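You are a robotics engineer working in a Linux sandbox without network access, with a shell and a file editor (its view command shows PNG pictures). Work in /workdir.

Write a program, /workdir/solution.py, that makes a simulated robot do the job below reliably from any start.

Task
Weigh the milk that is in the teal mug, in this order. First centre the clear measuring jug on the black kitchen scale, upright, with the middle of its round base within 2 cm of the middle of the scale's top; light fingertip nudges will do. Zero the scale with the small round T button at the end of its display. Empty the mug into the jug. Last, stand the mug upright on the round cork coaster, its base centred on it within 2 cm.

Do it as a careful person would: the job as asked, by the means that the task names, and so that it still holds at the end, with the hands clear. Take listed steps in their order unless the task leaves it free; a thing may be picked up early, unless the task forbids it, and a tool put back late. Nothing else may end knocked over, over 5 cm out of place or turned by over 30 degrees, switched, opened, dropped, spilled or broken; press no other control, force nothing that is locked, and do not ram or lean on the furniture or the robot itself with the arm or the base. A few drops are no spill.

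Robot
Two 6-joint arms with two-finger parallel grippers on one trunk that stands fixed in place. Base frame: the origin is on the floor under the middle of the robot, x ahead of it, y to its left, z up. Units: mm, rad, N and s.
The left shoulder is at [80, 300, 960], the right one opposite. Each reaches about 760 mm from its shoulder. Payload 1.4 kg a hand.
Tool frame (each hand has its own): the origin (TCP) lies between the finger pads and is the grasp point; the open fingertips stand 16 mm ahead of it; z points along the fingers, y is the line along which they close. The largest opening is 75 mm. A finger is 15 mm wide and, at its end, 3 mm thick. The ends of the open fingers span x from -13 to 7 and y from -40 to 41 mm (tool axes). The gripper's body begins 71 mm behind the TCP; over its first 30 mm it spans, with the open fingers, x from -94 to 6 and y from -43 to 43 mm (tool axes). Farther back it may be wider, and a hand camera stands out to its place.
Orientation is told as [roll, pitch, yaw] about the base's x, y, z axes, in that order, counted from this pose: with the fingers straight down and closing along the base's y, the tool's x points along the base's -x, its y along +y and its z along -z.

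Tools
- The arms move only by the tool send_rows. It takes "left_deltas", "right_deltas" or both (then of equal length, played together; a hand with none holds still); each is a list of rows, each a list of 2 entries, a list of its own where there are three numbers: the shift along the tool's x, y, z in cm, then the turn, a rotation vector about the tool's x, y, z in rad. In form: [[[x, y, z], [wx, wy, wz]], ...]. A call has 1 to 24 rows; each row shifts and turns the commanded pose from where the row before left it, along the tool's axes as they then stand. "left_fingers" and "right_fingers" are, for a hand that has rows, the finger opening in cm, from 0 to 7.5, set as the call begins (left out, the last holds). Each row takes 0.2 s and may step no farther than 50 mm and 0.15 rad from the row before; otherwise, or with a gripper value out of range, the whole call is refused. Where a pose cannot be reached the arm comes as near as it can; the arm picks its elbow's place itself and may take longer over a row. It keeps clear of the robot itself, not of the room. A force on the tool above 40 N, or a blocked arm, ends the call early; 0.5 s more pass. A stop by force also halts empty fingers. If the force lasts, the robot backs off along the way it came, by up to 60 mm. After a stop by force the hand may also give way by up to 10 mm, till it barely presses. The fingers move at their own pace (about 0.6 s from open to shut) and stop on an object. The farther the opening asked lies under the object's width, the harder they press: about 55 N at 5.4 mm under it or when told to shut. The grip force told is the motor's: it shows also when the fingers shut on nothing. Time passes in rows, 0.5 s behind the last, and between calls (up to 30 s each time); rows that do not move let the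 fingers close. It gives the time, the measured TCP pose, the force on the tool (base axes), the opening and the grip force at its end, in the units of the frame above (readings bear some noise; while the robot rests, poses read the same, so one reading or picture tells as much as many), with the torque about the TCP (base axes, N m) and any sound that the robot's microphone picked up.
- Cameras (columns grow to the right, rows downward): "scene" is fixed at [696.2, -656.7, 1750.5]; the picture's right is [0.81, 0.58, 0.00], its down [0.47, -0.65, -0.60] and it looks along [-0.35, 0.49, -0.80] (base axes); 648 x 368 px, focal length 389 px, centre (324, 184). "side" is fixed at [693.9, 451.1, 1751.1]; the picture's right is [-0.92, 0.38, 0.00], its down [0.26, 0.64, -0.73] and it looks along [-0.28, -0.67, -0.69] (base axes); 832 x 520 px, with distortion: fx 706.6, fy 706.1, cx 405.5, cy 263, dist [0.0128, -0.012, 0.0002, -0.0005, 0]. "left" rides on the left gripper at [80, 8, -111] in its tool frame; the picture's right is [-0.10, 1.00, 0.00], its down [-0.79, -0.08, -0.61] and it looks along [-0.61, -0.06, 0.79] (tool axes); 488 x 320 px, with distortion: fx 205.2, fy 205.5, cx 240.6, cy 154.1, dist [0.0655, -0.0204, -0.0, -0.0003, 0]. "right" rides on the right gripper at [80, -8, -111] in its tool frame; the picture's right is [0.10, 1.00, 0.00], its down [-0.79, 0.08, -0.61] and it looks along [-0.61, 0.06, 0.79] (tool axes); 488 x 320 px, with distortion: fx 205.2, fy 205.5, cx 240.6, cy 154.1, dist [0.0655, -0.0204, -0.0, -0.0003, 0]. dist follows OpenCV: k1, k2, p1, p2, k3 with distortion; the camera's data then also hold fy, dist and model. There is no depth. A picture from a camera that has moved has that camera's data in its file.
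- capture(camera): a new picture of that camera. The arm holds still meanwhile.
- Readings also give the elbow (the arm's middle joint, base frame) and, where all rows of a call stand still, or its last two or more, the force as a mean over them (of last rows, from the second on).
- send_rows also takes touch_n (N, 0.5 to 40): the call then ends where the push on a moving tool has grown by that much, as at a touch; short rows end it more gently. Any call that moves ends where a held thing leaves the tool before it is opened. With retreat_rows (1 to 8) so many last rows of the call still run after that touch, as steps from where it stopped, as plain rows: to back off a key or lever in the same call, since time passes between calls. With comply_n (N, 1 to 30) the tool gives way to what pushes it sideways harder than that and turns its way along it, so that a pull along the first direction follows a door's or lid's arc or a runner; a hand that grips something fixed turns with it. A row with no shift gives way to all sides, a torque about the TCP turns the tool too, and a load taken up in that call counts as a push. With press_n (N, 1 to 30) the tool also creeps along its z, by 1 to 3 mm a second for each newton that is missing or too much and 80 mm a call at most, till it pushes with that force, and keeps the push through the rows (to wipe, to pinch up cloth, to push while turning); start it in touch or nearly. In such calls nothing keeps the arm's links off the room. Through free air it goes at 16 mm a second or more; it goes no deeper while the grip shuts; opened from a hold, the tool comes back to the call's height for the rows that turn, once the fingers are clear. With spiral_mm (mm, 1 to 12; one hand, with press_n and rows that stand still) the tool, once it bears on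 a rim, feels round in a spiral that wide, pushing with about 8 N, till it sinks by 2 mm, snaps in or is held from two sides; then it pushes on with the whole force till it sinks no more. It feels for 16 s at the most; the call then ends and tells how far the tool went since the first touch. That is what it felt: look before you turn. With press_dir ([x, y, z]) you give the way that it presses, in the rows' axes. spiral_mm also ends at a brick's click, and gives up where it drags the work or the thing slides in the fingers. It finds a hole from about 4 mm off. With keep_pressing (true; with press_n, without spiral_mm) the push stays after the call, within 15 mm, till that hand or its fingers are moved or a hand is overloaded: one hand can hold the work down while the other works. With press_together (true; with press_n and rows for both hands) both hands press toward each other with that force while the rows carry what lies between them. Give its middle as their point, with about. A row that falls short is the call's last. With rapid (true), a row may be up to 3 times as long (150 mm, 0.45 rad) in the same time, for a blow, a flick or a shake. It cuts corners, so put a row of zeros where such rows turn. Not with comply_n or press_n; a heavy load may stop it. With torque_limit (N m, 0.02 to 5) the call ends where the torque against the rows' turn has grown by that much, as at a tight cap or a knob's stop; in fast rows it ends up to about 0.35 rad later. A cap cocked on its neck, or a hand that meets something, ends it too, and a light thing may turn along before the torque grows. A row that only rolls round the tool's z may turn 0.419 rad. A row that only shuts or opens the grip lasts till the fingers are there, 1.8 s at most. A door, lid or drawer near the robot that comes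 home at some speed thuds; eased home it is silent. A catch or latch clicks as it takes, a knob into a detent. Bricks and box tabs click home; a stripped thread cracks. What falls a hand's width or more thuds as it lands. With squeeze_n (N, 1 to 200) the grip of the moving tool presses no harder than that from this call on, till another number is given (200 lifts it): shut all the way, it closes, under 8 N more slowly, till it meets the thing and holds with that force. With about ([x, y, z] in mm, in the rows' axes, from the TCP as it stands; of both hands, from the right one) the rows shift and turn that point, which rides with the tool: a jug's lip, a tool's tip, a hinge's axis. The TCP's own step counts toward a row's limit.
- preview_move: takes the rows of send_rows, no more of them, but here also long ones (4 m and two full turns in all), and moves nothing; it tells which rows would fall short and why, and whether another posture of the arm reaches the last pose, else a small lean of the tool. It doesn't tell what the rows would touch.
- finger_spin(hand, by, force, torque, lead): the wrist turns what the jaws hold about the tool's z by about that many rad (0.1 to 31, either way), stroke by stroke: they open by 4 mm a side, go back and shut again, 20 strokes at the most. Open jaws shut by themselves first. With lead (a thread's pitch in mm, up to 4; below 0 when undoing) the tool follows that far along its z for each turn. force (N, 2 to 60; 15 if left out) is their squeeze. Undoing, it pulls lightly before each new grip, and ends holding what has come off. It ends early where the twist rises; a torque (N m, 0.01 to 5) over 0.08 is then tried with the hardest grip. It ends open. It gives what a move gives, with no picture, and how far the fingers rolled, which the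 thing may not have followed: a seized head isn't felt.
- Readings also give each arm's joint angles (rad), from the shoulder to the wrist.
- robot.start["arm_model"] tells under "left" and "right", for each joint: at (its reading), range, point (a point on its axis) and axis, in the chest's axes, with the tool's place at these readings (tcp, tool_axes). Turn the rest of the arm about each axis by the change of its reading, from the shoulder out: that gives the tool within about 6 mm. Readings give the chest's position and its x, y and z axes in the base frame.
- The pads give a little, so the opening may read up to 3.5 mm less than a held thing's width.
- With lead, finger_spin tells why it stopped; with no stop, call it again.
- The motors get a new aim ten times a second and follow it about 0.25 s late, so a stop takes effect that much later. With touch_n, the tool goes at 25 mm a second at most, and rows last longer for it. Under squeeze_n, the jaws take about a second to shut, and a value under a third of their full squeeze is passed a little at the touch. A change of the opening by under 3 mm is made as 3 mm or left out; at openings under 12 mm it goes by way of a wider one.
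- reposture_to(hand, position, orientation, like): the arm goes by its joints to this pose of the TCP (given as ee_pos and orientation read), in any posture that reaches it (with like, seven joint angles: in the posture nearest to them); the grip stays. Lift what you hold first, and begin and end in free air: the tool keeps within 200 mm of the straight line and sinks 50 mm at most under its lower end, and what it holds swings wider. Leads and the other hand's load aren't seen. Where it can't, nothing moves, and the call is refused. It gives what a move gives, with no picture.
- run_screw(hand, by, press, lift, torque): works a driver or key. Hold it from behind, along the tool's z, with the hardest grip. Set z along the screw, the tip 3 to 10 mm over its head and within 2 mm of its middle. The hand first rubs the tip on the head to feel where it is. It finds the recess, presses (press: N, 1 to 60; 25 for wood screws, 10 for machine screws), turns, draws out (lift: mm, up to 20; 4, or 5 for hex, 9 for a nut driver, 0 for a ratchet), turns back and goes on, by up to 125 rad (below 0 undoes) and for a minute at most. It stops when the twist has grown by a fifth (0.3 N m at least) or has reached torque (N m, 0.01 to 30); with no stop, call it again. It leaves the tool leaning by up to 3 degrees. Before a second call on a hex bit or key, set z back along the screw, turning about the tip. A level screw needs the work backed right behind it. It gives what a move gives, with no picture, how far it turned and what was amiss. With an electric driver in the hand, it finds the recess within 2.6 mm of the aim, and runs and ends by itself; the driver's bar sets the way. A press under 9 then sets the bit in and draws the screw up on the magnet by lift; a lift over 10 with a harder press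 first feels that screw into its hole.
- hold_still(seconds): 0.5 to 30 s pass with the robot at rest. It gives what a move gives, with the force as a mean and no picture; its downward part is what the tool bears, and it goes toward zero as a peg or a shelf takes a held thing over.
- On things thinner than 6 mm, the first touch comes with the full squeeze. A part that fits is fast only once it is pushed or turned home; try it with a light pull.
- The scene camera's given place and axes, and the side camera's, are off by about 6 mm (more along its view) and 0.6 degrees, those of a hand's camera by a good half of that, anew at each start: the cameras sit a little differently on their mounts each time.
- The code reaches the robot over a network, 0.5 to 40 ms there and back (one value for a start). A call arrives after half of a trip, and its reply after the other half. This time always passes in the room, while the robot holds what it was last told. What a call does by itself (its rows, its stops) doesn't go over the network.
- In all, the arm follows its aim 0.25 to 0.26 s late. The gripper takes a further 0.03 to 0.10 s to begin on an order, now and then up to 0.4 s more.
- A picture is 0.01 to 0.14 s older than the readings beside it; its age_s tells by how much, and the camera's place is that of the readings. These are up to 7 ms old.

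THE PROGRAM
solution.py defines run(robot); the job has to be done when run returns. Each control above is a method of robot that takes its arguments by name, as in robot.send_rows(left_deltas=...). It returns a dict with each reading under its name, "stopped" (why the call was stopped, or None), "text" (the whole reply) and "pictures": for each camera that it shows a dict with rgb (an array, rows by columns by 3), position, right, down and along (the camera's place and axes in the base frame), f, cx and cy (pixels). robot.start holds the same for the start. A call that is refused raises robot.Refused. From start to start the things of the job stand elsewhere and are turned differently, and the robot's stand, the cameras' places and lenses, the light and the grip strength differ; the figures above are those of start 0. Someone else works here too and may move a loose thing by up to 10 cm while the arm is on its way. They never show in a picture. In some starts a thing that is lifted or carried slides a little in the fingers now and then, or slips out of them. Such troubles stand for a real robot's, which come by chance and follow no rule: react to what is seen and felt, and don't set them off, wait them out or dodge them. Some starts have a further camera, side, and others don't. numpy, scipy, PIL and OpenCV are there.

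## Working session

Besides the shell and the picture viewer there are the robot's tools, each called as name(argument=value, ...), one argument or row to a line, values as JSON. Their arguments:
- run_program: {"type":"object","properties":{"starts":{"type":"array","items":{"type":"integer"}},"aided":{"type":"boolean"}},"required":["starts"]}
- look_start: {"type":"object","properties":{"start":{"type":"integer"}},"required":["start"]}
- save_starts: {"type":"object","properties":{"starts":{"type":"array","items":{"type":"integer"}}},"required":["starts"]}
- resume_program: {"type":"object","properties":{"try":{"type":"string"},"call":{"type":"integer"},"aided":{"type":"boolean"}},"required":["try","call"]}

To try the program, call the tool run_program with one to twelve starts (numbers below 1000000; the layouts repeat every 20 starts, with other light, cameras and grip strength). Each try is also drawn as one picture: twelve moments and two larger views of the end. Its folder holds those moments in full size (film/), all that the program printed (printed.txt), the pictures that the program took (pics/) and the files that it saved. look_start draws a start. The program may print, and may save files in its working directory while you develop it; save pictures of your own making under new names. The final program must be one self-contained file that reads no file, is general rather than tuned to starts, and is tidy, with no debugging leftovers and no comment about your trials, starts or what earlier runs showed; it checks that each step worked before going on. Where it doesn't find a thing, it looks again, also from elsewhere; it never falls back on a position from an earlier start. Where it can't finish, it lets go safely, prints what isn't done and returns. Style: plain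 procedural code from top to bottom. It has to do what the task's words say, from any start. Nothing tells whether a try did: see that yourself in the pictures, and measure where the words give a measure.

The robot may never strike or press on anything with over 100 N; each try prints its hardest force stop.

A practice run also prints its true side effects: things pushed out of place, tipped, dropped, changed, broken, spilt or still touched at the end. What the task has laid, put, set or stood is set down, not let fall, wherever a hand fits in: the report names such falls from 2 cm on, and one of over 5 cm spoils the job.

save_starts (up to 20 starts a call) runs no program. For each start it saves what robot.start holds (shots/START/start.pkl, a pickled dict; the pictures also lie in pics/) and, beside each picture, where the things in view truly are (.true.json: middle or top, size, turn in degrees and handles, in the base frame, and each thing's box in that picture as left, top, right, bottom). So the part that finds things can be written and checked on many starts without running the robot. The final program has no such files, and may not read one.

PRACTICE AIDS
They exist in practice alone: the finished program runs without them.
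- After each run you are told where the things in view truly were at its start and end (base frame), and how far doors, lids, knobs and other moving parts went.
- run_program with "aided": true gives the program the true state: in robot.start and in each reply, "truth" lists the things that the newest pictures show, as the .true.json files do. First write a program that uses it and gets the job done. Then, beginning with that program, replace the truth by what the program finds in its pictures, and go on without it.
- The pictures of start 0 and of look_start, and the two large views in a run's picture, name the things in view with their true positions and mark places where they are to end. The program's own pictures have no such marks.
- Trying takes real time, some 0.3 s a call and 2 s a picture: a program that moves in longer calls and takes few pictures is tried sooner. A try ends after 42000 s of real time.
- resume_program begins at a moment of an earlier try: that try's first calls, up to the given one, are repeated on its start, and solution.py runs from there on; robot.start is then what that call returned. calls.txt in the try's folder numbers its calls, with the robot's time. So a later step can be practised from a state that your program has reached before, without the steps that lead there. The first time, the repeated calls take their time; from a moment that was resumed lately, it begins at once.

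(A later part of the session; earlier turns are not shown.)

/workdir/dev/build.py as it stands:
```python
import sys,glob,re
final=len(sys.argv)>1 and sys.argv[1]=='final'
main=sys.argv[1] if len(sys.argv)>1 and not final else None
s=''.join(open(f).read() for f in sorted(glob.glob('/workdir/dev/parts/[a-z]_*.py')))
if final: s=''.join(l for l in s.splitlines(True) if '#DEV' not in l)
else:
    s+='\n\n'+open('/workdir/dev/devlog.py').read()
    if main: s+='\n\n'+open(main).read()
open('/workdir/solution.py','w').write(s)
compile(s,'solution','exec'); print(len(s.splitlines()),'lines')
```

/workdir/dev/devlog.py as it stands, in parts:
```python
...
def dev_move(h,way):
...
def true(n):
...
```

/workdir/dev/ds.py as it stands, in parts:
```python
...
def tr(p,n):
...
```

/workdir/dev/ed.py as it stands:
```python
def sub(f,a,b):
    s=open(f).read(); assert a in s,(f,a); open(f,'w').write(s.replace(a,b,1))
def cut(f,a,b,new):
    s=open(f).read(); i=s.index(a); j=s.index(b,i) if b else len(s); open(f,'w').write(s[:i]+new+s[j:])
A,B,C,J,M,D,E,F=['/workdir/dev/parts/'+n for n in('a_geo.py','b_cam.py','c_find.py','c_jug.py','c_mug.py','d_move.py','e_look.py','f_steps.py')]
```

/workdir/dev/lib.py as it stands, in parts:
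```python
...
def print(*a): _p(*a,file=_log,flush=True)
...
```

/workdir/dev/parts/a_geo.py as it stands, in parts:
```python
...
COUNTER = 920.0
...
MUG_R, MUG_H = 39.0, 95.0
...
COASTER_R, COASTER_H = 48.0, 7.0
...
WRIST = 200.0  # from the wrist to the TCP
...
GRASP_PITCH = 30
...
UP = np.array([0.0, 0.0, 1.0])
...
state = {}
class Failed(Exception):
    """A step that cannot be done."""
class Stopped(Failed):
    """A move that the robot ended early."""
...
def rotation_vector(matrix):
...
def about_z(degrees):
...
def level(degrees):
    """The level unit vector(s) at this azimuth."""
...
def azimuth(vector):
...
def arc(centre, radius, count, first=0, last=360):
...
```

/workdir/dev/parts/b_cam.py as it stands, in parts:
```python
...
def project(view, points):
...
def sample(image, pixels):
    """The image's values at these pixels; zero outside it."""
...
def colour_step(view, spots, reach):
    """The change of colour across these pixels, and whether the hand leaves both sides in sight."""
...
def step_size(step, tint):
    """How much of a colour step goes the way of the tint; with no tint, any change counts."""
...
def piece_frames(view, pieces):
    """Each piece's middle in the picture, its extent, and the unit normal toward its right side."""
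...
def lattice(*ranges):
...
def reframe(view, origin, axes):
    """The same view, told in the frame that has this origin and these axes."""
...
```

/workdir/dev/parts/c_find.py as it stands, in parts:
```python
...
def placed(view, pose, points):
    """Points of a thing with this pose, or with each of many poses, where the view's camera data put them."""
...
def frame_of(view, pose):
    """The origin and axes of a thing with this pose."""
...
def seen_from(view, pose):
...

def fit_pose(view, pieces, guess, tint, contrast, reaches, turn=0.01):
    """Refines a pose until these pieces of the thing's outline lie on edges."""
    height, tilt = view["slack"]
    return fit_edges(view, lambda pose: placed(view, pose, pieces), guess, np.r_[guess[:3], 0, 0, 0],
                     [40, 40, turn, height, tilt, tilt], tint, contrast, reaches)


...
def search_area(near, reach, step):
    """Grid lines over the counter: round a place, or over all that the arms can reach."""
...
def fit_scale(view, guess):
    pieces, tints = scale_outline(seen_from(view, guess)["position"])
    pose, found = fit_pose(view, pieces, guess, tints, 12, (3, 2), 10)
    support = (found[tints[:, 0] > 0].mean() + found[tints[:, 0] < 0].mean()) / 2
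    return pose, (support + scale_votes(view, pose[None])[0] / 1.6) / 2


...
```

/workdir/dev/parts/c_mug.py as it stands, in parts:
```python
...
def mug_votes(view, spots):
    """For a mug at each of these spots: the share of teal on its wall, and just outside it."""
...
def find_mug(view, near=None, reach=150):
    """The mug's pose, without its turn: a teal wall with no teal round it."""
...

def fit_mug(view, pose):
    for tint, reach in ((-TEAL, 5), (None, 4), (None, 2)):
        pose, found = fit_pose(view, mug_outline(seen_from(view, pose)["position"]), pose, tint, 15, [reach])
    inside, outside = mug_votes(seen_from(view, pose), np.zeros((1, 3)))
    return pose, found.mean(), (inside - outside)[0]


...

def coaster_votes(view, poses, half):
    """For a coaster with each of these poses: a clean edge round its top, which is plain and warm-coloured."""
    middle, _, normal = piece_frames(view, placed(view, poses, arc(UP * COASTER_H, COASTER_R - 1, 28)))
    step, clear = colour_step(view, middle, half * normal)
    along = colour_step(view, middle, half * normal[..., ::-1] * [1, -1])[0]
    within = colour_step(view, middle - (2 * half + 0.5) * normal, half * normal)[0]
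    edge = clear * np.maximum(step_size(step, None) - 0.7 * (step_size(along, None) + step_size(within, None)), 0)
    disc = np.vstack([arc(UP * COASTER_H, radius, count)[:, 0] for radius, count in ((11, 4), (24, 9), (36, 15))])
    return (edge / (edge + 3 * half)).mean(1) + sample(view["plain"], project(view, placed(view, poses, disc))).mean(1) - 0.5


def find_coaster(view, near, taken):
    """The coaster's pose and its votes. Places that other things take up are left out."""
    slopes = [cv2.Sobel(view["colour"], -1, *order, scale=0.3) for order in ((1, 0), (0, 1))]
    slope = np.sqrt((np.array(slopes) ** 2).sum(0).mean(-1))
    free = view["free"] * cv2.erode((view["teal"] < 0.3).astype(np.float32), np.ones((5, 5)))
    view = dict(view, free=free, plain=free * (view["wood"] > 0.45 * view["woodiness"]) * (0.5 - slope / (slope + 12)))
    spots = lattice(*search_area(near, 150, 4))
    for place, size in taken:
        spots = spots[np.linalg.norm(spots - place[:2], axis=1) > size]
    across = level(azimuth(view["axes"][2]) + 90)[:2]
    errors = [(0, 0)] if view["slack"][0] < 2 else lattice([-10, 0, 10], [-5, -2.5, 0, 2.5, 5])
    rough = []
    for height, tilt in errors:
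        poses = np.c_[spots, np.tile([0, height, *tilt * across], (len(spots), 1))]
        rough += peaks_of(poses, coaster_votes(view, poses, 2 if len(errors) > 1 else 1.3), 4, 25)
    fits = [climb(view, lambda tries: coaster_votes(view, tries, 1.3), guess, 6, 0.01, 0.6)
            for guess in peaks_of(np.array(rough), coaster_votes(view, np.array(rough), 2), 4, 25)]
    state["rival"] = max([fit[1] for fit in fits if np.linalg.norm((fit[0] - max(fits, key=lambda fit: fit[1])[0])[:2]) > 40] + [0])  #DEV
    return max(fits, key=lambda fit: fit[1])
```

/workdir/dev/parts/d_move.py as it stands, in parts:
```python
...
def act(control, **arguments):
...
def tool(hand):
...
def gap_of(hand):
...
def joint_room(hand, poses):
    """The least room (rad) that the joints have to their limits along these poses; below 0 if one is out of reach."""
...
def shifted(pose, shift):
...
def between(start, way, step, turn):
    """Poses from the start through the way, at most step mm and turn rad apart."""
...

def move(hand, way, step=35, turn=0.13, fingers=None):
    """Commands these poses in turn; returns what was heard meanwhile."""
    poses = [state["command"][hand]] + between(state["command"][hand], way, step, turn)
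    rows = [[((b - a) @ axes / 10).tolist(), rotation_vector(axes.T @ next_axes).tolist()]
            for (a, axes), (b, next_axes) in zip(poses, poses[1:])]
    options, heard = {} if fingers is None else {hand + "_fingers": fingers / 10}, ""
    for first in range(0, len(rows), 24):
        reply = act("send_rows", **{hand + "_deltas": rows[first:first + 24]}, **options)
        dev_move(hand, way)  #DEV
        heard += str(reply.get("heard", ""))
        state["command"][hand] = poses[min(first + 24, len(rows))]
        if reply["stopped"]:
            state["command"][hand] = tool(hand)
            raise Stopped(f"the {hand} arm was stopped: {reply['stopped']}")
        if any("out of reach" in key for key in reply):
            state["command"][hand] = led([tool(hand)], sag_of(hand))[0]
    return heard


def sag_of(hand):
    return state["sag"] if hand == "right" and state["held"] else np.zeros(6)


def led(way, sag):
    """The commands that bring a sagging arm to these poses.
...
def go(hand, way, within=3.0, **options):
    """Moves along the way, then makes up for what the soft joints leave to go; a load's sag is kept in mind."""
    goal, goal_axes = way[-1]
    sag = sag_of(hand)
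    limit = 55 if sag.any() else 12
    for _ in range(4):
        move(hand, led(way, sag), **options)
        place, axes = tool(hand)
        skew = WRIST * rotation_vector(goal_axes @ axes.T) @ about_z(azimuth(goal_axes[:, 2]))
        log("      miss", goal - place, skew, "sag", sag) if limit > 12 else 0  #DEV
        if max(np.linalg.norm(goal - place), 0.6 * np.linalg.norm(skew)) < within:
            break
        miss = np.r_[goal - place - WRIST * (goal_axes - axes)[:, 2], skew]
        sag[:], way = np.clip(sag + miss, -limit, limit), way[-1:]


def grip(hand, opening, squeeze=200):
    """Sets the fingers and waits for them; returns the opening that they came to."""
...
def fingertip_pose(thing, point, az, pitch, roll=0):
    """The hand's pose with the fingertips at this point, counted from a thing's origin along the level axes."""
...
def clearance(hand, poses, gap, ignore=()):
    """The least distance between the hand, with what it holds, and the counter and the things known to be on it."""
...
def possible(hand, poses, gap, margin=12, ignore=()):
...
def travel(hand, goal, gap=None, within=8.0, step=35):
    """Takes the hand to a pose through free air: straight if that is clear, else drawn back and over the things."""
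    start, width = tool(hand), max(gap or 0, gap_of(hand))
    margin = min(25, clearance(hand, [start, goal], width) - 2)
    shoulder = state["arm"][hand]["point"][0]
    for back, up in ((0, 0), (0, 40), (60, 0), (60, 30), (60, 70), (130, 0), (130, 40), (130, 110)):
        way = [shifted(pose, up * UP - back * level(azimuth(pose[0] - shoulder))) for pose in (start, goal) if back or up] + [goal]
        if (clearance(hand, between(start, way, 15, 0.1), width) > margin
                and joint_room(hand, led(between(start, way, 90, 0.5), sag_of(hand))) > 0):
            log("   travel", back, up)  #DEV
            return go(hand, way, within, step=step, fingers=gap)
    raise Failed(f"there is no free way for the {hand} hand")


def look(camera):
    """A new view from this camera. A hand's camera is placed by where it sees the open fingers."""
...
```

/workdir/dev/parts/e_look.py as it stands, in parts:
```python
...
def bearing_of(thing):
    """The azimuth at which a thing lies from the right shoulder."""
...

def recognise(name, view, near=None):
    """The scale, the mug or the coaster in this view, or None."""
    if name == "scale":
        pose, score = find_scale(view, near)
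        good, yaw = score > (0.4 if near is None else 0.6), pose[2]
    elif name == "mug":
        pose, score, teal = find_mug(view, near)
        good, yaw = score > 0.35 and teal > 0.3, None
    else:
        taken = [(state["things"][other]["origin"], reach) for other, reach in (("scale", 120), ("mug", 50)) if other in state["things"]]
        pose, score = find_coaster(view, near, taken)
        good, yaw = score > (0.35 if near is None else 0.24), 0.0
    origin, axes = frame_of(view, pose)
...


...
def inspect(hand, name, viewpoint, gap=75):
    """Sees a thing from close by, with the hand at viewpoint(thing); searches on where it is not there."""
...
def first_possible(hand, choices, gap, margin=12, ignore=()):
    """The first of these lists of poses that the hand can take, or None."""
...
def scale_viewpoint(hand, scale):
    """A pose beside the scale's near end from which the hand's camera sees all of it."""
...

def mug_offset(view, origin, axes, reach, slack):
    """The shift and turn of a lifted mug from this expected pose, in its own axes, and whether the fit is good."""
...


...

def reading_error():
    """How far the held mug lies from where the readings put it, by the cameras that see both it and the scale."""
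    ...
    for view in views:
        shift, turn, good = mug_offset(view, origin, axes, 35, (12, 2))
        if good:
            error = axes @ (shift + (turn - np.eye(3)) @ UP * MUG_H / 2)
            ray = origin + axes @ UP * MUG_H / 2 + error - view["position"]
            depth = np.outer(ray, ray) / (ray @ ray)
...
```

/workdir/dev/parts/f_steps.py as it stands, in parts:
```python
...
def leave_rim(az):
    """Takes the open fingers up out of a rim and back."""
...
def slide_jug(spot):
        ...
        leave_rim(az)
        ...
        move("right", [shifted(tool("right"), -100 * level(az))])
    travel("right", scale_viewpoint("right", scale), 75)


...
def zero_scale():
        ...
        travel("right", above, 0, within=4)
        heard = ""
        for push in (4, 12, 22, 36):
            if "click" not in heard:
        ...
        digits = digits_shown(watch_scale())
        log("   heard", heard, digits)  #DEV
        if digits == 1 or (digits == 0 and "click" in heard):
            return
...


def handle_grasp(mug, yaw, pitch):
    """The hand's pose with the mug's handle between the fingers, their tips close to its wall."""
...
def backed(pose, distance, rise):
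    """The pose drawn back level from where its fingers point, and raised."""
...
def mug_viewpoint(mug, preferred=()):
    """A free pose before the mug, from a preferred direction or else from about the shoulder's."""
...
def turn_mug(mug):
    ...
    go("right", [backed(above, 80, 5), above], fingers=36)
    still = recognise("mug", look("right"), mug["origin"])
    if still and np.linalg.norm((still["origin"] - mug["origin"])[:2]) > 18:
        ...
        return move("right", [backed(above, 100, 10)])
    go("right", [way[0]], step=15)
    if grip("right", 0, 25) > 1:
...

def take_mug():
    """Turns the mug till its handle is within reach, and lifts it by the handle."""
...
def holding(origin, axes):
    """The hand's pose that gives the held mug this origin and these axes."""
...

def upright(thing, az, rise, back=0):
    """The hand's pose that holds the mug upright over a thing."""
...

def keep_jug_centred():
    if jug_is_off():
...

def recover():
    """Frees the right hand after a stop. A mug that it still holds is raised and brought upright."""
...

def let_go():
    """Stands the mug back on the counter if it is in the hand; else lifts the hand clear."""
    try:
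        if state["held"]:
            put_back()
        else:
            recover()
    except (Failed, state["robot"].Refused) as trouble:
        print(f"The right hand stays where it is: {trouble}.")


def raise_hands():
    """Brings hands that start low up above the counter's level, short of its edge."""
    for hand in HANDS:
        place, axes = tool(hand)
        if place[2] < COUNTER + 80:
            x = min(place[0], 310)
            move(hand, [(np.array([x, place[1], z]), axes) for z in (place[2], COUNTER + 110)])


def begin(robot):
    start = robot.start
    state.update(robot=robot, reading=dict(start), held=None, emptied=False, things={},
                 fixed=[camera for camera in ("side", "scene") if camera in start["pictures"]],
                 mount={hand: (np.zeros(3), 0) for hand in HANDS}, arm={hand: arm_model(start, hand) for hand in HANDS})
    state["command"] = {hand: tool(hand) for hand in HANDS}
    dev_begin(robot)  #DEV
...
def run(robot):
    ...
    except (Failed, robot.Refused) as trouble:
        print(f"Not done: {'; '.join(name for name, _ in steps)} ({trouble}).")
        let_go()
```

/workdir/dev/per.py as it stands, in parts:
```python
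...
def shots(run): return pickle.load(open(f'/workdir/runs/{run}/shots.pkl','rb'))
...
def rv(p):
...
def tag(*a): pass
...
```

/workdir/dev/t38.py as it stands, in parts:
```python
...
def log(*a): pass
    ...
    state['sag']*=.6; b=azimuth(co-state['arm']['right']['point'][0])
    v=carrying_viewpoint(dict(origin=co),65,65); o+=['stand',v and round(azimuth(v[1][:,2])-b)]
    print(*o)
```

```bash
cd /workdir/dev && python - <<'EOF'
from ed import *
cut(M,"def coaster_votes","def find_coaster",'''def clean_edges(view, pieces, half):
    """From 0 to 1, how well the pieces lie on a single edge that runs their way, unlike the wood's stripes."""
    middle, _, normal = piece_frames(view, pieces)
    step, clear = colour_step(view, middle, half * normal)
    along = colour_step(view, middle, half * normal[..., ::-1] * [1, -1])[0]
    within = colour_step(view, middle - (2 * half + 0.5) * normal, half * normal)[0]
    edge = clear * np.maximum(step_size(step, None) - 0.7 * (step_size(along, None) + step_size(within, None)), 0)
    return (edge / (edge + 3 * half)).mean(-1)


def without_mug(view):
    return dict(view, free=view["free"] * cv2.erode((view["teal"] < 0.3).astype(np.float32), np.ones((5, 5))))


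def coaster_votes(view, poses, half):
    """For a coaster with each of these poses: a clean edge round its top, which is plain and warm-coloured."""
    disc = np.vstack([arc(UP * COASTER_H, radius, count)[:, 0] for radius, count in ((11, 4), (24, 9), (36, 15))])
    plain = sample(view["plain"], project(view, placed(view, poses, disc))).mean(1)
    return clean_edges(view, placed(view, poses, arc(UP * COASTER_H, COASTER_R - 1, 28)), half) + plain - 0.5


def coaster_under(view):
    """Where the coaster's middle lies under a standing mug, for a view in the mug's frame, and its votes."""
    facing, view = azimuth(view["position"]), without_mug(view)
    pieces = np.vstack([arc((0, 0, 0), COASTER_R - 1, 22, facing - 110, facing + 110),
                        arc(-UP * (COASTER_H - 1), COASTER_R, 14, facing - 70, facing + 70)])
    spots = lattice(*search_area((0, 0), 45, 1.5), [-1.5, 0, 1.5])
    votes = clean_edges(view, spots[:, None, None] + pieces, 1.2)
    return spots[np.argmax(votes)], votes.max()


''')
sub(M,'''    free = view["free"] * cv2.erode((view["teal"] < 0.3).astype(np.float32), np.ones((5, 5)))
    view = dict(view, free=free, plain=free * (view["wood"] > 0.45 * view["woodiness"]) * (0.5 - slope / (slope + 12)))
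    spots = lattice(*search_area(near, 150, 4))''','''    view = without_mug(view)
    view["plain"] = view["free"] * (view["wood"] > 0.45 * view["woodiness"]) * (0.5 - slope / (slope + 12))
    spots = lattice(*search_area(near, reach, 4))''')
sub(M,'def find_coaster(view, near, taken)','def find_coaster(view, near, reach, taken)')
sub(C,'''def fit_pose(view, pieces, guess, tint, contrast, reaches, turn=0.01):''','''def fit_pose(view, pieces, guess, tint, contrast, reaches, shift=40, turn=0.01):''')
sub(C,'[40, 40, turn, height','[shift, shift, turn, height')
sub(C,'tints, 12, (3, 2), 10)','tints, 12, (3, 2), turn=10)')
sub(M,'def fit_mug(view, pose):','def fit_mug(view, pose, shift=40):')
sub(M,'pose, tint, 15, [reach])','pose, tint, 15, [reach], shift)')
EOF
cat > t55.py <<'EOF'
from ds import *
for run in '010_start0 011_start8 012_start23 012_start35 012_start12 012_start1 012_start26'.split():
    S=shots(run); I=[i for i,p in enumerate(S) if p['cam']=='right' and p['read']['right_finger_gap']>45 and p['tag'] in('take mug','stand','turn mug')]
    for i in I[:3]+I[-1:]:
        p=S[i]; v=rv(p); m=tr(p,'mug'); c=tr(p,'coaster')[0]
        pose,sup,teal=find_mug(v,m[0]); s,q=coaster_under(seen_from(v,pose))
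        if np.linalg.norm(c-m[0])<60: print(run[2:],i,'true',(c-m[0]).round(),'got',s,round(q,2))
        else: print('  bare %.2f'%q,end='')
print()
# look from above the rim
for run,i in(('012_start26',18),('012_start12',23),('012_start30',18),('012_start12',19)):
    p=shots(run)[i]; v=rv(p); m=tr(p,'mug')[0]; o=[]
    for d in([0,0],[8,8],[30,0],[-30,0],[0,30],[0,-30],[70,0],[-70,0],[0,70]):
        pose,sup,teal=find_mug(v,m[:2]+d,7); o.append('%d/%.2f/%.2f'%(np.linalg.norm(frame_of(v,pose)[0][:2]-m[:2]-d),sup,teal))
    print(run,i,*o)
EOF
OMP_NUM_THREADS=1 python t55.py
```

```text
  bare 0.30  bare 0.25  bare 0.310_start0 64 true [-9.  7. -7.] got [-7.5  6.  -1.5] 0.61
  bare 0.26  bare 0.21  bare 0.271_start8 37 true [-33.  -9.  -7.] got [-33.   -7.5  -1.5] 0.59
  bare 0.31  bare 0.28  bare 0.322_start23 36 true [-3.  3. -7.] got [ 0.   3.  -1.5] 0.52
  bare 0.30  bare 0.28  bare 0.322_start35 51 true [ 5. -4. -7.] got [-4.5  1.5  1.5] 0.54
  bare 0.26  bare 0.25  bare 0.182_start12 52 true [ 6. -2. -7.] got [ 7.5 -3.   0. ] 0.43
  bare 0.26  bare 0.19  bare 0.27  bare 0.29  bare 0.26  bare 0.27  bare 0.07  bare 0.28
012_start26 18 3/0.45/0.38 10/0.42/0.38 31/0.48/0.38 10/0.37/0.28 24/0.35/0.28 27/0.33/0.37 28/0.32/0.31 8/0.07/0.14 22/0.13/0.10
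012_start12 23 8/0.45/0.29 21/0.35/0.28 37/0.33/0.27 13/0.25/0.23 29/0.32/0.23 26/0.45/0.29 29/0.22/0.25 63/0.43/0.29 23/0.05/0.14
012_start30 18 3/0.43/0.22 13/0.47/0.22 32/0.42/0.22 8/0.23/0.24 23/0.28/0.24 27/0.35/0.23 17/0.25/0.44 13/0.10/0.12 18/0.12/0.07
012_start12 19 7/0.32/0.23 18/0.35/0.27 36/0.35/0.25 15/0.27/0.23 30/0.23/0.19 18/0.10/0.15 27/0.25/0.21 5/0.17/0.14 6/0.07/0.12
```

```bash
cd /workdir/dev && python - <<'EOF'
from ed import *
sub(M,'spots = lattice(*search_area((0, 0), 45, 1.5), [-1.5, 0, 1.5])','spots = lattice(*search_area((0, 0), 45, 1.5), [-1.0])')
cut(D,'def move(','def sag_of','''def move(hand, way, step=35, turn=0.13, fingers=None):
    """Commands these poses in turn; returns whether all were within reach."""
    poses = [state["command"][hand]] + between(state["command"][hand], way, step, turn)
    rows = [[((b - a) @ axes / 10).tolist(), rotation_vector(axes.T @ next_axes).tolist()]
            for (a, axes), (b, next_axes) in zip(poses, poses[1:])]
    options = {} if fingers is None else {hand + "_fingers": fingers / 10}
    for first in range(0, len(rows), 24):
        reply = act("send_rows", **{hand + "_deltas": rows[first:first + 24]}, **options)
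        dev_move(hand, way)  #DEV
        state["heard"] += str(reply.get("heard", ""))
        if reply["stopped"]:
            state["command"][hand] = tool(hand)
            raise Stopped(f"the {hand} arm was stopped: {reply['stopped']}")
        if any("out of reach" in key for key in reply):
            state["command"][hand] = led([tool(hand)], sag_of(hand))[0]
            return False
    state["command"][hand] = poses[-1]
    return True


''')
sub(D,'''        move(hand, led(way, sag), **options)
        place, axes = tool(hand)
''','''        reached, way = move(hand, led(way, sag), **options), way[-1:]
        place, axes = tool(hand)
''')
sub(D,'''        miss = np.r_[goal - place - WRIST * (goal_axes - axes)[:, 2], skew]
        sag[:], way = np.clip(sag + miss, -limit, limit), way[-1:]
''','''        if reached:
            sag[:] = np.clip(sag + np.r_[goal - place - WRIST * (goal_axes - axes)[:, 2], skew], -limit, limit)
''')
sub(D,'sag_of(hand))) > 0):','sag_of(hand))) > 0.02):')
sub(F,'held=None, emptied=False,','held=None, emptied=False, heard="",')
cut(F,'''        heard = ""
''','''        travel("right", scale_viewpoint("right", scale), 75)
        digits''','''        state["heard"] = ""
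        for push in (4, 12, 22, 36):
            if "click" not in state["heard"]:
                move("right", led([shifted(on, -7 * UP)], push * np.array([-0.2, 0, -0.52, 0, 0.66, 0])), step=7)
        move("right", [shifted(above, 15 * UP)], step=15)
''')
sub(F,'log("   heard", heard, digits)','log("   heard", state["heard"], digits)')
sub(F,'"click" in heard)','"click" in state["heard"])')
cut(F,'''    still = recognise''','''    go("right", [way[0]], step=15)''','')
# ---- looking
sub(E,'def recognise(name, view, near=None):','def recognise(name, view, near=None, reach=150):')
sub(E,'find_mug(view, near)\n','find_mug(view, near, reach)\n')
sub(E,'''        taken = [(state["things"][other]["origin"], reach) for other, reach in''','''        taken = [(state["things"][other]["origin"], size) for other, size in''')
sub(E,'find_coaster(view, near, taken)','find_coaster(view, near, reach, taken)')
cut(E,'def mug_offset','def reading_error','''def mug_view(view, origin, axes, slack):
    """The view, told as if a lifted mug with this pose stood on the counter; it tips about its handle."""
    return dict(reframe(view, origin - axes @ (COUNTER * UP), axes), pivot=(COUNTER + 55) * UP + [62, 0, 0], slack=slack)


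def held_mug():
    """The origin and axes of the mug in the right hand."""
    (place, axes), (origin, own) = tool("right"), state["held"]
    return place + axes @ origin, axes @ own


def check_hold():
    """Sees how the mug sits in the fingers, as it may have slid along its handle or tipped."""
    if gap_of("right") < 3:
        raise Stopped("the mug has left the fingers")
    view, (origin, axes) = mug_view(look("right"), *held_mug(), (10, 4)), state["held"]
    slides = np.arange(-50.0, 11, 2)
    inside, outside = mug_votes(view, np.outer(COUNTER + slides, UP))
    pose, support, teal = fit_mug(view, [0, 0, 0, slides[np.argmax(inside - outside)], 0, 0], 1.0)
    if support > 0.35 and teal > 0.25:
        shift, turn = frame_of(view, pose)
        origin, axes = state["held"] = origin + axes @ (shift - COUNTER * UP), axes @ turn
    height, pitch = -origin @ axes[:, 2], np.degrees(np.arcsin(-axes[2, 2]))
    log("   hold", pose, support, teal, "tcp", -origin @ axes, "pitch", pitch)  #DEV
    if height > 70 or pitch < GRASP_PITCH - 18:
        raise Stopped("the mug has slid in the fingers")


''')
sub(E,'''        shift, turn, good = mug_offset(view, origin, axes, 35, (12, 2))
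        if good:
            error = axes @ (shift + (turn - np.eye(3)) @ UP * MUG_H / 2)
''','''        own = mug_view(view, origin, axes, (12, 2))
        pose, support, teal = find_mug(own, (0, 0), 35)
        if support > 0.35 and teal > 0.3:
            error = axes @ (placed(own, pose, UP * MUG_H / 2) - UP * (COUNTER + MUG_H / 2))
''')
cut(F,'def upright','def keep_jug_centred','''def upright(thing, az, rise):
    """The hand's pose that holds the mug upright over a thing."""
    return holding(thing["origin"] + thing["tilt"] @ (rise * UP), thing["tilt"] @ about_z(az + 180))


def standing_azimuth(thing):
    """A direction from which the hand can stand the mug on a thing."""
    for az in bearing_of(thing) + np.array([0, 15, -15, 30, -30, 45]):
        if possible("right", [upright(thing, az, rise) for rise in (50, COASTER_H)], 10, 12, ["counter"]):
            return az
    raise Failed("the place for the mug is out of reach")


def set_down(thing, height):
    """Stands the mug on a thing of this height, lets go and draws back."""
    az = azimuth(tool("right")[1][:, 2])
    if held_mug()[0][2] > thing["origin"][2] + height + 12:
        go("right", [upright(thing, az, height + 18)], within=4, step=15)
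    log("   over", true("mug"), true("coaster"))  #DEV
    on = upright(thing, az, height - 2)
    move("right", led([shifted(on, -8 * UP)], state["sag"]) + [on], step=6)
    if np.linalg.norm(tool("right")[0] - on[0]) > 12:
        state["command"]["right"] = tool("right")
        move("right", [on], step=6)
    log("   on", true("mug"))  #DEV
    state["held"] = None
    state["things"]["mug"] = dict(thing, yaw=az + 180)
    grip("right", 50)
    move("right", [backed(on, 50, 6), backed(on, 80, 45)], step=20)
    log("   left", true("mug"))  #DEV


def put_back():
    """Stands the held mug where it was taken from."""
    home = state["home"]
    if np.linalg.norm((held_mug()[0] - home["origin"])[:2]) > 30:
        travel("right", upright(home, standing_azimuth(home), 40), step=20)
    set_down(home, 0)


def coaster_viewpoint(coaster):
    """A pose from which the hand's camera sees the coaster beside the held mug."""
    coaster, az = dict(coaster, tilt=np.eye(3)), bearing_of(coaster)
    poses = first_possible("right", ([fingertip_pose(coaster, 130 * UP - 95 * level(az) + aside * level(az + 90), az, pitch)]
                                     for aside in (105, 75, -75, 0) for pitch in (50, 44)), 10, 25)
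    return poses and poses[0]


def stand_mug():
    for allowed in (13, 15, 17):
        take_mug()
        tag("stand")  #DEV
        check_hold()
        coaster = inspect("right", "coaster", coaster_viewpoint, None)
        az = standing_azimuth(coaster)
        travel("right", fingertip_pose(coaster, 104 * UP - 76 * level(az), az, 39), within=5)
        check_hold()
        set_down(recognise("coaster", look("right"), coaster["origin"], 24) or coaster, COASTER_H)
        mug = inspect("right", "mug", lambda thing: mug_viewpoint(thing, [az]))
        mug["yaw"] = az + 180
        offset, votes = coaster_under(reframe(mug["view"], mug["origin"], mug["tilt"]))
        log("   coaster under", offset, votes, true("mug") and true("coaster")[0] - true("mug")[0])  #DEV
        if votes > 0.36 and np.linalg.norm(offset[:2]) < allowed:
            return move("right", [backed(tool("right"), 50, 25)])
    raise Failed("the mug does not come to the middle of the coaster")


''')
cut(F,'def recover','def raise_hands','''def let_go():
    """Frees the right hand: it stands the mug back where it still holds it, and else opens and lifts clear."""
    az = azimuth(tool("right")[1][:, 2])
    if state["held"] and gap_of("right") < 3:
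        state["things"]["mug"] = {"origin": held_mug()[0] * [1, 1, 0] + COUNTER * UP, "tilt": np.eye(3), "yaw": az + 180}
        state["held"] = None
    if state["held"]:
        put_back()
    else:
        grip("right", np.clip(gap_of("right"), 40, 75))
        leave_rim(az)


def carry_out(step):
    """Runs a step, and runs it anew where a move is stopped or the mug slips."""
    for attempt in range(6):
        try:
            if attempt:
                let_go()
            return step()
        except Stopped as trouble:
            print(f"Trying again: {trouble}.")
    raise Failed("the arm keeps being stopped")


''')
cut(F,'''        let_go()
''' if False else '''        print(f"Not done''',None,'''        print(f"Not done: {'; '.join(name for name, _ in steps)} ({trouble}).")
        try:
            let_go()
        except (Failed, robot.Refused) as trouble:
            print(f"The right hand stays where it is: {trouble}.")
''')
s=open('t38.py').read()
i=s.index("    v=carrying_viewpoint")
s=s[:i]+'''    C=dict(origin=co,tilt=I); v=coaster_viewpoint(C); az=standing_azimuth(C); w=fingertip_pose(C, 104 * UP - 76 * level(az), az, 39); o+=['stand',v and round((v[0]-co)@level(b+90)),pit(v),int(clearance('right',[v],10)),round(az-b),int(clearance('right',[w],10)),round(joint_room('right',led([w],state['sag'])),2)]
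    print(*o)
'''
open('t38.py','w').write(s)
EOF
cat > t56.py <<'EOF'
from ds import *
import per,glob,re
per.log=lambda *a: print(*[round(float(x),2) if isinstance(x,(float,np.floating)) else x for x in a])
for run in '012_start1 012_start35 012_start12'.split():
    S=shots(run); first=True; print(run)
    n=0
    for i,p in enumerate(S):
        if p['cam']!='right': continue
        if not 3<p['read']['right_finger_gap']<25: first=True; continue
        state['reading']=p['read']; v=rv(p); per.look=lambda c:v
        if first:
            m=dict(origin=np.zeros(3),tilt=np.eye(3),yaw=0); g=handle_grasp(m,0,30); state['held']=(m['origin']-g[0])@g[1],g[1].T; first=False
        try: check_hold()
        except Stopped as e: print(e)
        n+=1
        if n>7: break
EOF
OMP_NUM_THREADS=1 python t56.py | sed 's/  */ /g'; OMP_NUM_THREADS=1 python t38.py | sed 's/.*stand//' | tr '\n' ';'; python build.py
```

```text
012_start1
 hold [ 2.6 1. 0. -1.8 0.2 -1.7] 0.67 0.43 tcp [55.2 -1. 57.4] pitch 28.33
 hold [ 2.4 -0.5 -0. -0.3 1.6 -4.3] 0.73 0.66 tcp [53. -0.4 58.2] pitch 24.0
 hold [ 0.6 -1.2 0. -0.1 -0.8 -1.4] 0.72 0.67 tcp [52.5 0.7 58.6] pitch 22.66
 hold [-1.9 1.5 0. 0.6 0.3 0.7] 0.65 0.54 tcp [54.4 -0.7 57.8] pitch 23.3
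 hold [-1.4 -0. 0. 0.6 -0.1 -1.5] 0.62 0.51 tcp [55.8 -0.7 57.4] pitch 21.84
 hold [ 2.6 -0.6 0. 0.3 -0.8 0.2] 0.68 0.39 tcp [53.2 -0.2 57.1] pitch 22.07
 hold [-1.6 0.3 0. -0.3 0.8 0. ] 0.7 0.52 tcp [54.8 -0.5 57.4] pitch 22.07
 hold [ 1.7 -0.4 -0. 1. -0.9 -0.6] 0.72 0.39 tcp [53.1 -0.1 56.4] pitch 21.5
012_start35
 hold [ 0.5 -0.7 0. -1.4 -0.9 1. ] 0.7 0.46 tcp [57.3 0.7 56.8] pitch 30.96
 hold [ 4.5 -0.2 0. -0.7 1.1 -7.5] 0.75 0.7 tcp [53.1 1. 58.1] pitch 23.47
 hold [ 1.5 0.4 -0. 1.5 -1.5 -0.8] 0.68 0.66 tcp [51.7 0.5 56.7] pitch 22.68
 hold [-2.5 0.3 -0. -1.2 0.7 0.6] 0.67 0.5 tcp [54.2 0.2 57.8] pitch 23.32
 hold [-1.5 -0.6 0. 0.2 0.6 -0.8] 0.67 0.5 tcp [55.7 0.8 57.7] pitch 22.48
 hold [-1.2 -0.1 0. 0.5 0.4 -0.3] 0.73 0.52 tcp [56.9 0.9 57.2] pitch 22.2
 hold [ 5. -0.2 0. 0.4 -0.6 -0.4] 0.7 0.72 tcp [51.9 1. 56.9] pitch 21.84
 hold [-1.5 0.1 0. 0.2 -0. -0.1] 0.58 0.49 tcp [53.4 0.9 56.7] pitch 21.76
012_start12
 hold [ 2.2 1.2 0. -28.5 -1.2 -5.2] 0.62 0.56 tcp [55.7 -1.2 84.3] pitch 24.84
the mug has slid in the fingers
 hold [ 2.2 -0.5 0. -0.7 0.1 -2.4] 0.68 0.53 tcp [55.7 0.5 56.3] pitch 27.59
 hold [ 1.1 0.2 -0. -2.4 -0.5 1.8] 0.65 0.66 tcp [54.6 0.4 58.5] pitch 29.43
 hold [ 0.6 -1.1 0. -0.3 -0.1 0.8] 0.7 0.62 tcp [54. 1.4 58.7] pitch 30.22
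 hold [ 2.2 1.3 0. 1.8 0.5 -1.1] 0.62 0.59 tcp [51.8 0.1 57.1] pitch 29.17
 hold [ 0.8 -0. 0. 0.3 0. -0.1] 0.62 0.6 tcp [51. 0.2 56.8] pitch 29.06
 hold [-0.4 -0.5 0. -0.8 0. 0.6] 0.7 0.57 tcp [51.4 0.6 57.4] pitch 29.62
 105 50 59 0 47 0.96; 105 50 59 0 47 1.04; 105 50 59 0 47 1.04; 105 50 59 0 47 1.01; 105 50 59 0 47 1.01; 105 50 59 0 47 0.86; 105 50 59 0 47 1.04; 105 44 66 0 47 0.93; 105 50 59 0 47 0.99; 105 50 59 0 47 1.1; 105 50 59 0 47 1.06; 105 50 27 0 47 1.03; 105 50 59 0 47 1.09; 105 50 59 0 47 1.09; 105 50 59 0 47 1.07; 105 50 59 0 47 0.87; 105 50 59 0 47 1.14; 105 50 59 0 47 1.14; 105 50 59 0 47 1.01; 105 50 59 0 47 1.15;1365 lines
```

run_program(
  starts=[1,26,30,12,4,9,13],
  aided=true,
)

```text
start 1: the program ran to its end; ended at 173 s after 152 calls; force stops 0; side effects: none; picture: runs/014_start1/film.png
truly, at the start (base frame, mm): measuring jug middle [538.0, -80.0, 1010.0], turned 90.0 degrees; kitchen scale middle [500.0, -50.0, 929.0], turned -90.0 degrees; kitchen scale tare button middle [414.0, -105.0, 939.0], slid to -0.0 (shut 0.0, open 2.0); mug middle [516.0, -273.0, 968.0], turned 90.0 degrees; coaster middle [478.0, -481.0, 923.0], turned 88.0 degrees; jerky pouch middle [465.0, -705.0, 1020.0], turned -180.0 degrees; mints pouch middle [450.0, -750.0, 1017.0], turned -180.0 degrees; wooden catch-all bowl middle [465.0, -750.0, 970.0], turned 90.0 degrees; baking cabinet drawer middle [582.0, 385.0, 774.0], slid to 0.0 (shut 0.0, open 385.0); trail mix pouch middle [485.0, -795.0, 1035.0], turned -180.0 degrees; linen cabinet top drawer middle [582.0, -460.0, 774.0], slid to 0.0 (shut 0.0, open 385.0); sponge middle [660.0, 60.0, 934.0]
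truly, at the end (base frame, mm): measuring jug middle [493.0, -35.0, 1010.0], turned 104.0 degrees; kitchen scale middle [500.0, -50.0, 929.0], turned -90.0 degrees; kitchen scale tare button middle [414.0, -105.0, 939.0], slid to -0.0 (shut 0.0, open 2.0); mug middle [463.0, -470.0, 975.0], turned 154.0 degrees; coaster middle [477.0, -479.0, 923.0], turned 87.0 degrees; jerky pouch middle [465.0, -705.0, 1020.0], turned -180.0 degrees; sponge middle [660.0, 60.0, 934.0]; mints pouch middle [450.0, -750.0, 1017.0], turned -180.0 degrees; wooden catch-all bowl middle [465.0, -750.0, 970.0], turned 90.0 degrees; linen cabinet top drawer middle [582.0, -460.0, 774.0], slid to 0.0 (shut 0.0, open 385.0); trail mix pouch middle [485.0, -795.0, 1035.0], turned -180.0 degrees
truly, parts that move: kitchen scale tare button slides from 0 (shut) to 2 (open) mm: -0 at the start, -0 to 0.8 on the way, -0 at the end; baking cabinet drawer slides from 0 (shut) to 385 (open) mm: 0 at the start, 0 to 0 on the way, 0 at the end; linen cabinet top drawer slides from 0 (shut) to 385 (open) mm: 0 at the start, 0 to 0 on the way, 0 at the end; linen cabinet middle drawer slides from 0 (shut) to 385 (open) mm: 0 at the start, 0 to 0 on the way, 0 at the end

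start 26: the program ran to its end; ended at 138 s after 108 calls; force stops 0; side effects: none; picture: runs/014_start26/film.png
truly, at the start (base frame, mm): measuring jug middle [688.0, -30.0, 1010.0], turned 90.0 degrees; kitchen scale middle [650.0, 0.0, 929.0], turned -90.0 degrees; kitchen scale tare button middle [564.0, -55.0, 939.0], slid to -0.0 (shut 0.0, open 2.0); mug middle [630.0, -314.0, 968.0], turned 90.0 degrees; coaster middle [509.0, -360.0, 923.0], turned 5.0 degrees; baking cabinet drawer middle [732.0, 435.0, 774.0], slid to 0.0 (shut 0.0, open 385.0)
truly, at the end (base frame, mm): measuring jug middle [655.0, 19.0, 1010.0], turned 73.0 degrees; kitchen scale middle [650.0, 0.0, 929.0], turned -90.0 degrees; kitchen scale tare button middle [564.0, -55.0, 939.0], slid to -0.0 (shut 0.0, open 2.0); mug middle [486.0, -359.0, 975.0], turned 174.0 degrees; coaster middle [509.0, -360.0, 923.0], turned 5.0 degrees; sponge middle [810.0, 110.0, 934.0]; jerky pouch middle [615.0, -655.0, 1020.0], turned -180.0 degrees
truly, parts that move: kitchen scale tare button slides from 0 (shut) to 2 (open) mm: -0 at the start, -0 to 0.7 on the way, -0 at the end; baking cabinet drawer slides from 0 (shut) to 385 (open) mm: 0 at the start, 0 to 0 on the way, 0 at the end; linen cabinet top drawer slides from 0 (shut) to 385 (open) mm: 0 at the start, 0 to 0 on the way, 0 at the end

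start 30: the program ran to its end; ended at 108 s after 89 calls; force stops 0; side effects: none; picture: runs/014_start30/film.png
truly, at the start (base frame, mm): measuring jug middle [688.0, -30.0, 1010.0], turned 90.0 degrees; kitchen scale middle [650.0, 0.0, 929.0], turned -90.0 degrees; kitchen scale tare button middle [564.0, -55.0, 939.0], slid to -0.0 (shut 0.0, open 2.0); mug middle [700.0, -359.0, 968.0], turned 90.0 degrees; coaster middle [523.0, -317.0, 923.0], turned 133.0 degrees; linen cabinet top drawer middle [732.0, -410.0, 774.0], slid to 0.0 (shut 0.0, open 385.0); baking cabinet drawer middle [732.0, 435.0, 774.0], slid to 0.0 (shut 0.0, open 385.0); jerky pouch middle [615.0, -655.0, 1020.0], turned -180.0 degrees
truly, at the end (base frame, mm): measuring jug middle [656.0, 15.0, 1010.0], turned 73.0 degrees; kitchen scale middle [650.0, 0.0, 929.0], turned -90.0 degrees; kitchen scale tare button middle [564.0, -55.0, 939.0], slid to -0.0 (shut 0.0, open 2.0); mug middle [685.0, -358.0, 968.0], turned 143.0 degrees; coaster middle [523.0, -317.0, 923.0], turned 133.0 degrees; linen cabinet top drawer middle [732.0, -410.0, 774.0], slid to 0.0 (shut 0.0, open 385.0); bowl middle [900.0, -130.0, 951.0], turned 90.0 degrees; jerky pouch middle [615.0, -655.0, 1020.0], turned -180.0 degrees; sponge middle [810.0, 110.0, 934.0]; mints pouch middle [600.0, -700.0, 1017.0], turned -180.0 degrees; wooden catch-all bowl middle [615.0, -700.0, 970.0], turned 90.0 degrees; spoon middle [921.0, 10.0, 923.0], turned 98.0 degrees; pepper jar cap middle [1025.0, -270.0, 1008.0], turned 150.0 degrees; pepper jar middle [1025.0, -270.0, 966.0], turned 150.0 degrees; salt jar cap middle [1030.0, -200.0, 1008.0], turned 130.0 degrees
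truly, parts that move: kitchen scale tare button slides from 0 (shut) to 2 (open) mm: -0 at the start, -0 to 0.3 on the way, -0 at the end; linen cabinet top drawer slides from 0 (shut) to 385 (open) mm: 0 at the start, 0 to 0 on the way, 0 at the end; baking cabinet drawer slides from 0 (shut) to 385 (open) mm: 0 at the start, 0 to 0 on the way, 0 at the end
Not done: empty the mug into the jug; stand the mug on the coaster; check that the jug is still centred (the jug is out of reach for pouring).

start 12: the program ran to its end; ended at 143 s after 114 calls; force stops 0; side effects: none; picture: runs/014_start12/film.png
truly, at the start (base frame, mm): measuring jug middle [538.0, -80.0, 1010.0], turned 90.0 degrees; kitchen scale middle [500.0, -50.0, 929.0], turned -90.0 degrees; kitchen scale tare button middle [414.0, -105.0, 939.0], slid to -0.0 (shut 0.0, open 2.0); mug middle [536.0, -385.0, 968.0], turned 90.0 degrees; coaster middle [464.0, -541.0, 923.0], turned 103.0 degrees; jerky pouch middle [465.0, -705.0, 1020.0], turned -180.0 degrees; mints pouch middle [450.0, -750.0, 1017.0], turned -180.0 degrees; wooden catch-all bowl middle [465.0, -750.0, 970.0], turned 90.0 degrees; baking cabinet drawer middle [582.0, 385.0, 774.0], slid to 0.0 (shut 0.0, open 385.0); trail mix pouch middle [485.0, -795.0, 1035.0], turned -180.0 degrees; linen cabinet top drawer middle [582.0, -460.0, 774.0], slid to 0.0 (shut 0.0, open 385.0); sponge middle [660.0, 60.0, 934.0]
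truly, at the end (base frame, mm): measuring jug middle [501.0, -34.0, 1010.0], turned 97.0 degrees; kitchen scale middle [500.0, -50.0, 929.0], turned -90.0 degrees; kitchen scale tare button middle [414.0, -105.0, 939.0], slid to -0.0 (shut 0.0, open 2.0); mug middle [453.0, -540.0, 975.0], turned 146.0 degrees; coaster middle [464.0, -541.0, 923.0], turned 103.0 degrees; jerky pouch middle [465.0, -705.0, 1020.0], turned -180.0 degrees; mints pouch middle [450.0, -750.0, 1017.0], turned -180.0 degrees; wooden catch-all bowl middle [465.0, -750.0, 970.0], turned 90.0 degrees; sponge middle [660.0, 60.0, 934.0]; trail mix pouch middle [485.0, -795.0, 1035.0], turned -180.0 degrees; linen cabinet top drawer middle [582.0, -460.0, 774.0], slid to 0.0 (shut 0.0, open 385.0)
truly, parts that move: kitchen scale tare button slides from 0 (shut) to 2 (open) mm: -0 at the start, -0 to 0.6 on the way, -0 at the end; baking cabinet drawer slides from 0 (shut) to 385 (open) mm: 0 at the start, 0 to 0 on the way, 0 at the end; linen cabinet top drawer slides from 0 (shut) to 385 (open) mm: 0 at the start, 0 to 0 on the way, 0 at the end

start 4: the program ran to its end; ended at 135 s after 107 calls; force stops 0; side effects: none; picture: runs/014_start4/film.png
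truly, at the start (base frame, mm): measuring jug middle [538.0, -80.0, 1010.0], turned 90.0 degrees; kitchen scale middle [500.0, -50.0, 929.0], turned -90.0 degrees; kitchen scale tare button middle [414.0, -105.0, 939.0], slid to -0.0 (shut 0.0, open 2.0); mug middle [635.0, -369.0, 968.0], turned 90.0 degrees; coaster middle [473.0, -458.0, 923.0], turned -106.0 degrees; jerky pouch middle [465.0, -705.0, 1020.0], turned -180.0 degrees; mints pouch middle [450.0, -750.0, 1017.0], turned -180.0 degrees; wooden catch-all bowl middle [465.0, -750.0, 970.0], turned 90.0 degrees; baking cabinet drawer middle [582.0, 385.0, 774.0], slid to 0.0 (shut 0.0, open 385.0); trail mix pouch middle [485.0, -795.0, 1035.0], turned -180.0 degrees; linen cabinet top drawer middle [582.0, -460.0, 774.0], slid to 0.0 (shut 0.0, open 385.0); sponge middle [660.0, 60.0, 934.0]
truly, at the end (base frame, mm): measuring jug middle [496.0, -34.0, 1010.0], turned 95.0 degrees; kitchen scale middle [500.0, -50.0, 929.0], turned -90.0 degrees; kitchen scale tare button middle [414.0, -105.0, 939.0], slid to -0.0 (shut 0.0, open 2.0); mug middle [460.0, -454.0, 974.0], turned 161.0 degrees; coaster middle [473.0, -458.0, 923.0], turned -106.0 degrees; jerky pouch middle [465.0, -705.0, 1020.0], turned -180.0 degrees; sponge middle [660.0, 60.0, 934.0]; mints pouch middle [450.0, -750.0, 1017.0], turned -180.0 degrees; wooden catch-all bowl middle [465.0, -750.0, 970.0], turned 90.0 degrees; linen cabinet top drawer middle [582.0, -460.0, 774.0], slid to 0.0 (shut 0.0, open 385.0); trail mix pouch middle [485.0, -795.0, 1035.0], turned -180.0 degrees
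truly, parts that move: kitchen scale tare button slides from 0 (shut) to 2 (open) mm: -0 at the start, -0 to 0.1 on the way, -0 at the end; baking cabinet drawer slides from 0 (shut) to 385 (open) mm: 0 at the start, 0 to 0 on the way, 0 at the end; linen cabinet top drawer slides from 0 (shut) to 385 (open) mm: 0 at the start, 0 to 0 on the way, 0 at the end

start 9: the program ran to its end; ended at 134 s after 108 calls; force stops 0; side effects: none; picture: runs/014_start9/film.png
truly, at the start (base frame, mm): measuring jug middle [538.0, -80.0, 1010.0], turned 90.0 degrees; kitchen scale middle [500.0, -50.0, 929.0], turned -90.0 degrees; kitchen scale tare button middle [414.0, -105.0, 939.0], slid to -0.0 (shut 0.0, open 2.0); mug middle [554.0, -266.0, 968.0], turned 90.0 degrees; coaster middle [511.0, -451.0, 923.0], turned -76.0 degrees; jerky pouch middle [465.0, -705.0, 1020.0], turned -180.0 degrees; mints pouch middle [450.0, -750.0, 1017.0], turned -180.0 degrees; wooden catch-all bowl middle [465.0, -750.0, 970.0], turned 90.0 degrees; baking cabinet drawer middle [582.0, 385.0, 774.0], slid to 0.0 (shut 0.0, open 385.0); trail mix pouch middle [485.0, -795.0, 1035.0], turned -180.0 degrees; linen cabinet top drawer middle [582.0, -460.0, 774.0], slid to 0.0 (shut 0.0, open 385.0); sponge middle [660.0, 60.0, 934.0]
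truly, at the end (base frame, mm): measuring jug middle [497.0, -33.0, 1010.0], turned 100.0 degrees; kitchen scale middle [500.0, -50.0, 929.0], turned -90.0 degrees; kitchen scale tare button middle [414.0, -105.0, 939.0], slid to -0.0 (shut 0.0, open 2.0); mug middle [497.0, -450.0, 975.0], turned 160.0 degrees; coaster middle [511.0, -451.0, 923.0], turned -76.0 degrees; jerky pouch middle [465.0, -705.0, 1020.0], turned -180.0 degrees; sponge middle [660.0, 60.0, 934.0]; mints pouch middle [450.0, -750.0, 1017.0], turned -180.0 degrees; linen cabinet top drawer middle [582.0, -460.0, 774.0], slid to 0.0 (shut 0.0, open 385.0); wooden catch-all bowl middle [465.0, -750.0, 970.0], turned 90.0 degrees; trail mix pouch middle [485.0, -795.0, 1035.0], turned -180.0 degrees
truly, parts that move: kitchen scale tare button slides from 0 (shut) to 2 (open) mm: -0 at the start, -0 to 1.2 on the way, -0 at the end; baking cabinet drawer slides from 0 (shut) to 385 (open) mm: 0 at the start, 0 to 0 on the way, 0 at the end; linen cabinet top drawer slides from 0 (shut) to 385 (open) mm: 0 at the start, 0 to 0 on the way, 0 at the end

start 13: the program ran to its end; ended at 130 s after 104 calls; force stops 0; side effects: none; picture: runs/014_start13/film.png
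truly, at the start (base frame, mm): measuring jug middle [538.0, -80.0, 1010.0], turned 90.0 degrees; kitchen scale middle [500.0, -50.0, 929.0], turned -90.0 degrees; kitchen scale tare button middle [414.0, -105.0, 939.0], slid to -0.0 (shut 0.0, open 2.0); mug middle [655.0, -327.0, 968.0], turned 90.0 degrees; coaster middle [516.0, -420.0, 923.0], turned -158.0 degrees; jerky pouch middle [465.0, -705.0, 1020.0], turned -180.0 degrees; mints pouch middle [450.0, -750.0, 1017.0], turned -180.0 degrees; wooden catch-all bowl middle [465.0, -750.0, 970.0], turned 90.0 degrees; baking cabinet drawer middle [582.0, 385.0, 774.0], slid to 0.0 (shut 0.0, open 385.0); trail mix pouch middle [485.0, -795.0, 1035.0], turned -180.0 degrees; linen cabinet top drawer middle [582.0, -460.0, 774.0], slid to 0.0 (shut 0.0, open 385.0); sponge middle [660.0, 60.0, 934.0]
truly, at the end (base frame, mm): measuring jug middle [496.0, -37.0, 1010.0], turned 103.0 degrees; kitchen scale middle [500.0, -50.0, 929.0], turned -90.0 degrees; kitchen scale tare button middle [414.0, -105.0, 939.0], slid to -0.0 (shut 0.0, open 2.0); mug middle [505.0, -418.0, 975.0], turned 165.0 degrees; coaster middle [516.0, -420.0, 923.0], turned -158.0 degrees; jerky pouch middle [465.0, -705.0, 1020.0], turned -180.0 degrees; sponge middle [660.0, 60.0, 934.0]; mints pouch middle [450.0, -750.0, 1017.0], turned -180.0 degrees; linen cabinet top drawer middle [582.0, -460.0, 774.0], slid to 0.0 (shut 0.0, open 385.0); wooden catch-all bowl middle [465.0, -750.0, 970.0], turned 90.0 degrees; trail mix pouch middle [485.0, -795.0, 1035.0], turned -180.0 degrees
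truly, parts that move: kitchen scale tare button slides from 0 (shut) to 2 (open) mm: -0 at the start, -0 to 1.3 on the way, -0 at the end; baking cabinet drawer slides from 0 (shut) to 385 (open) mm: 0 at the start, 0 to 0 on the way, 0 at the end; linen cabinet top drawer slides from 0 (shut) to 385 (open) mm: 0 at the start, 0 to 0 on the way, 0 at the end
```

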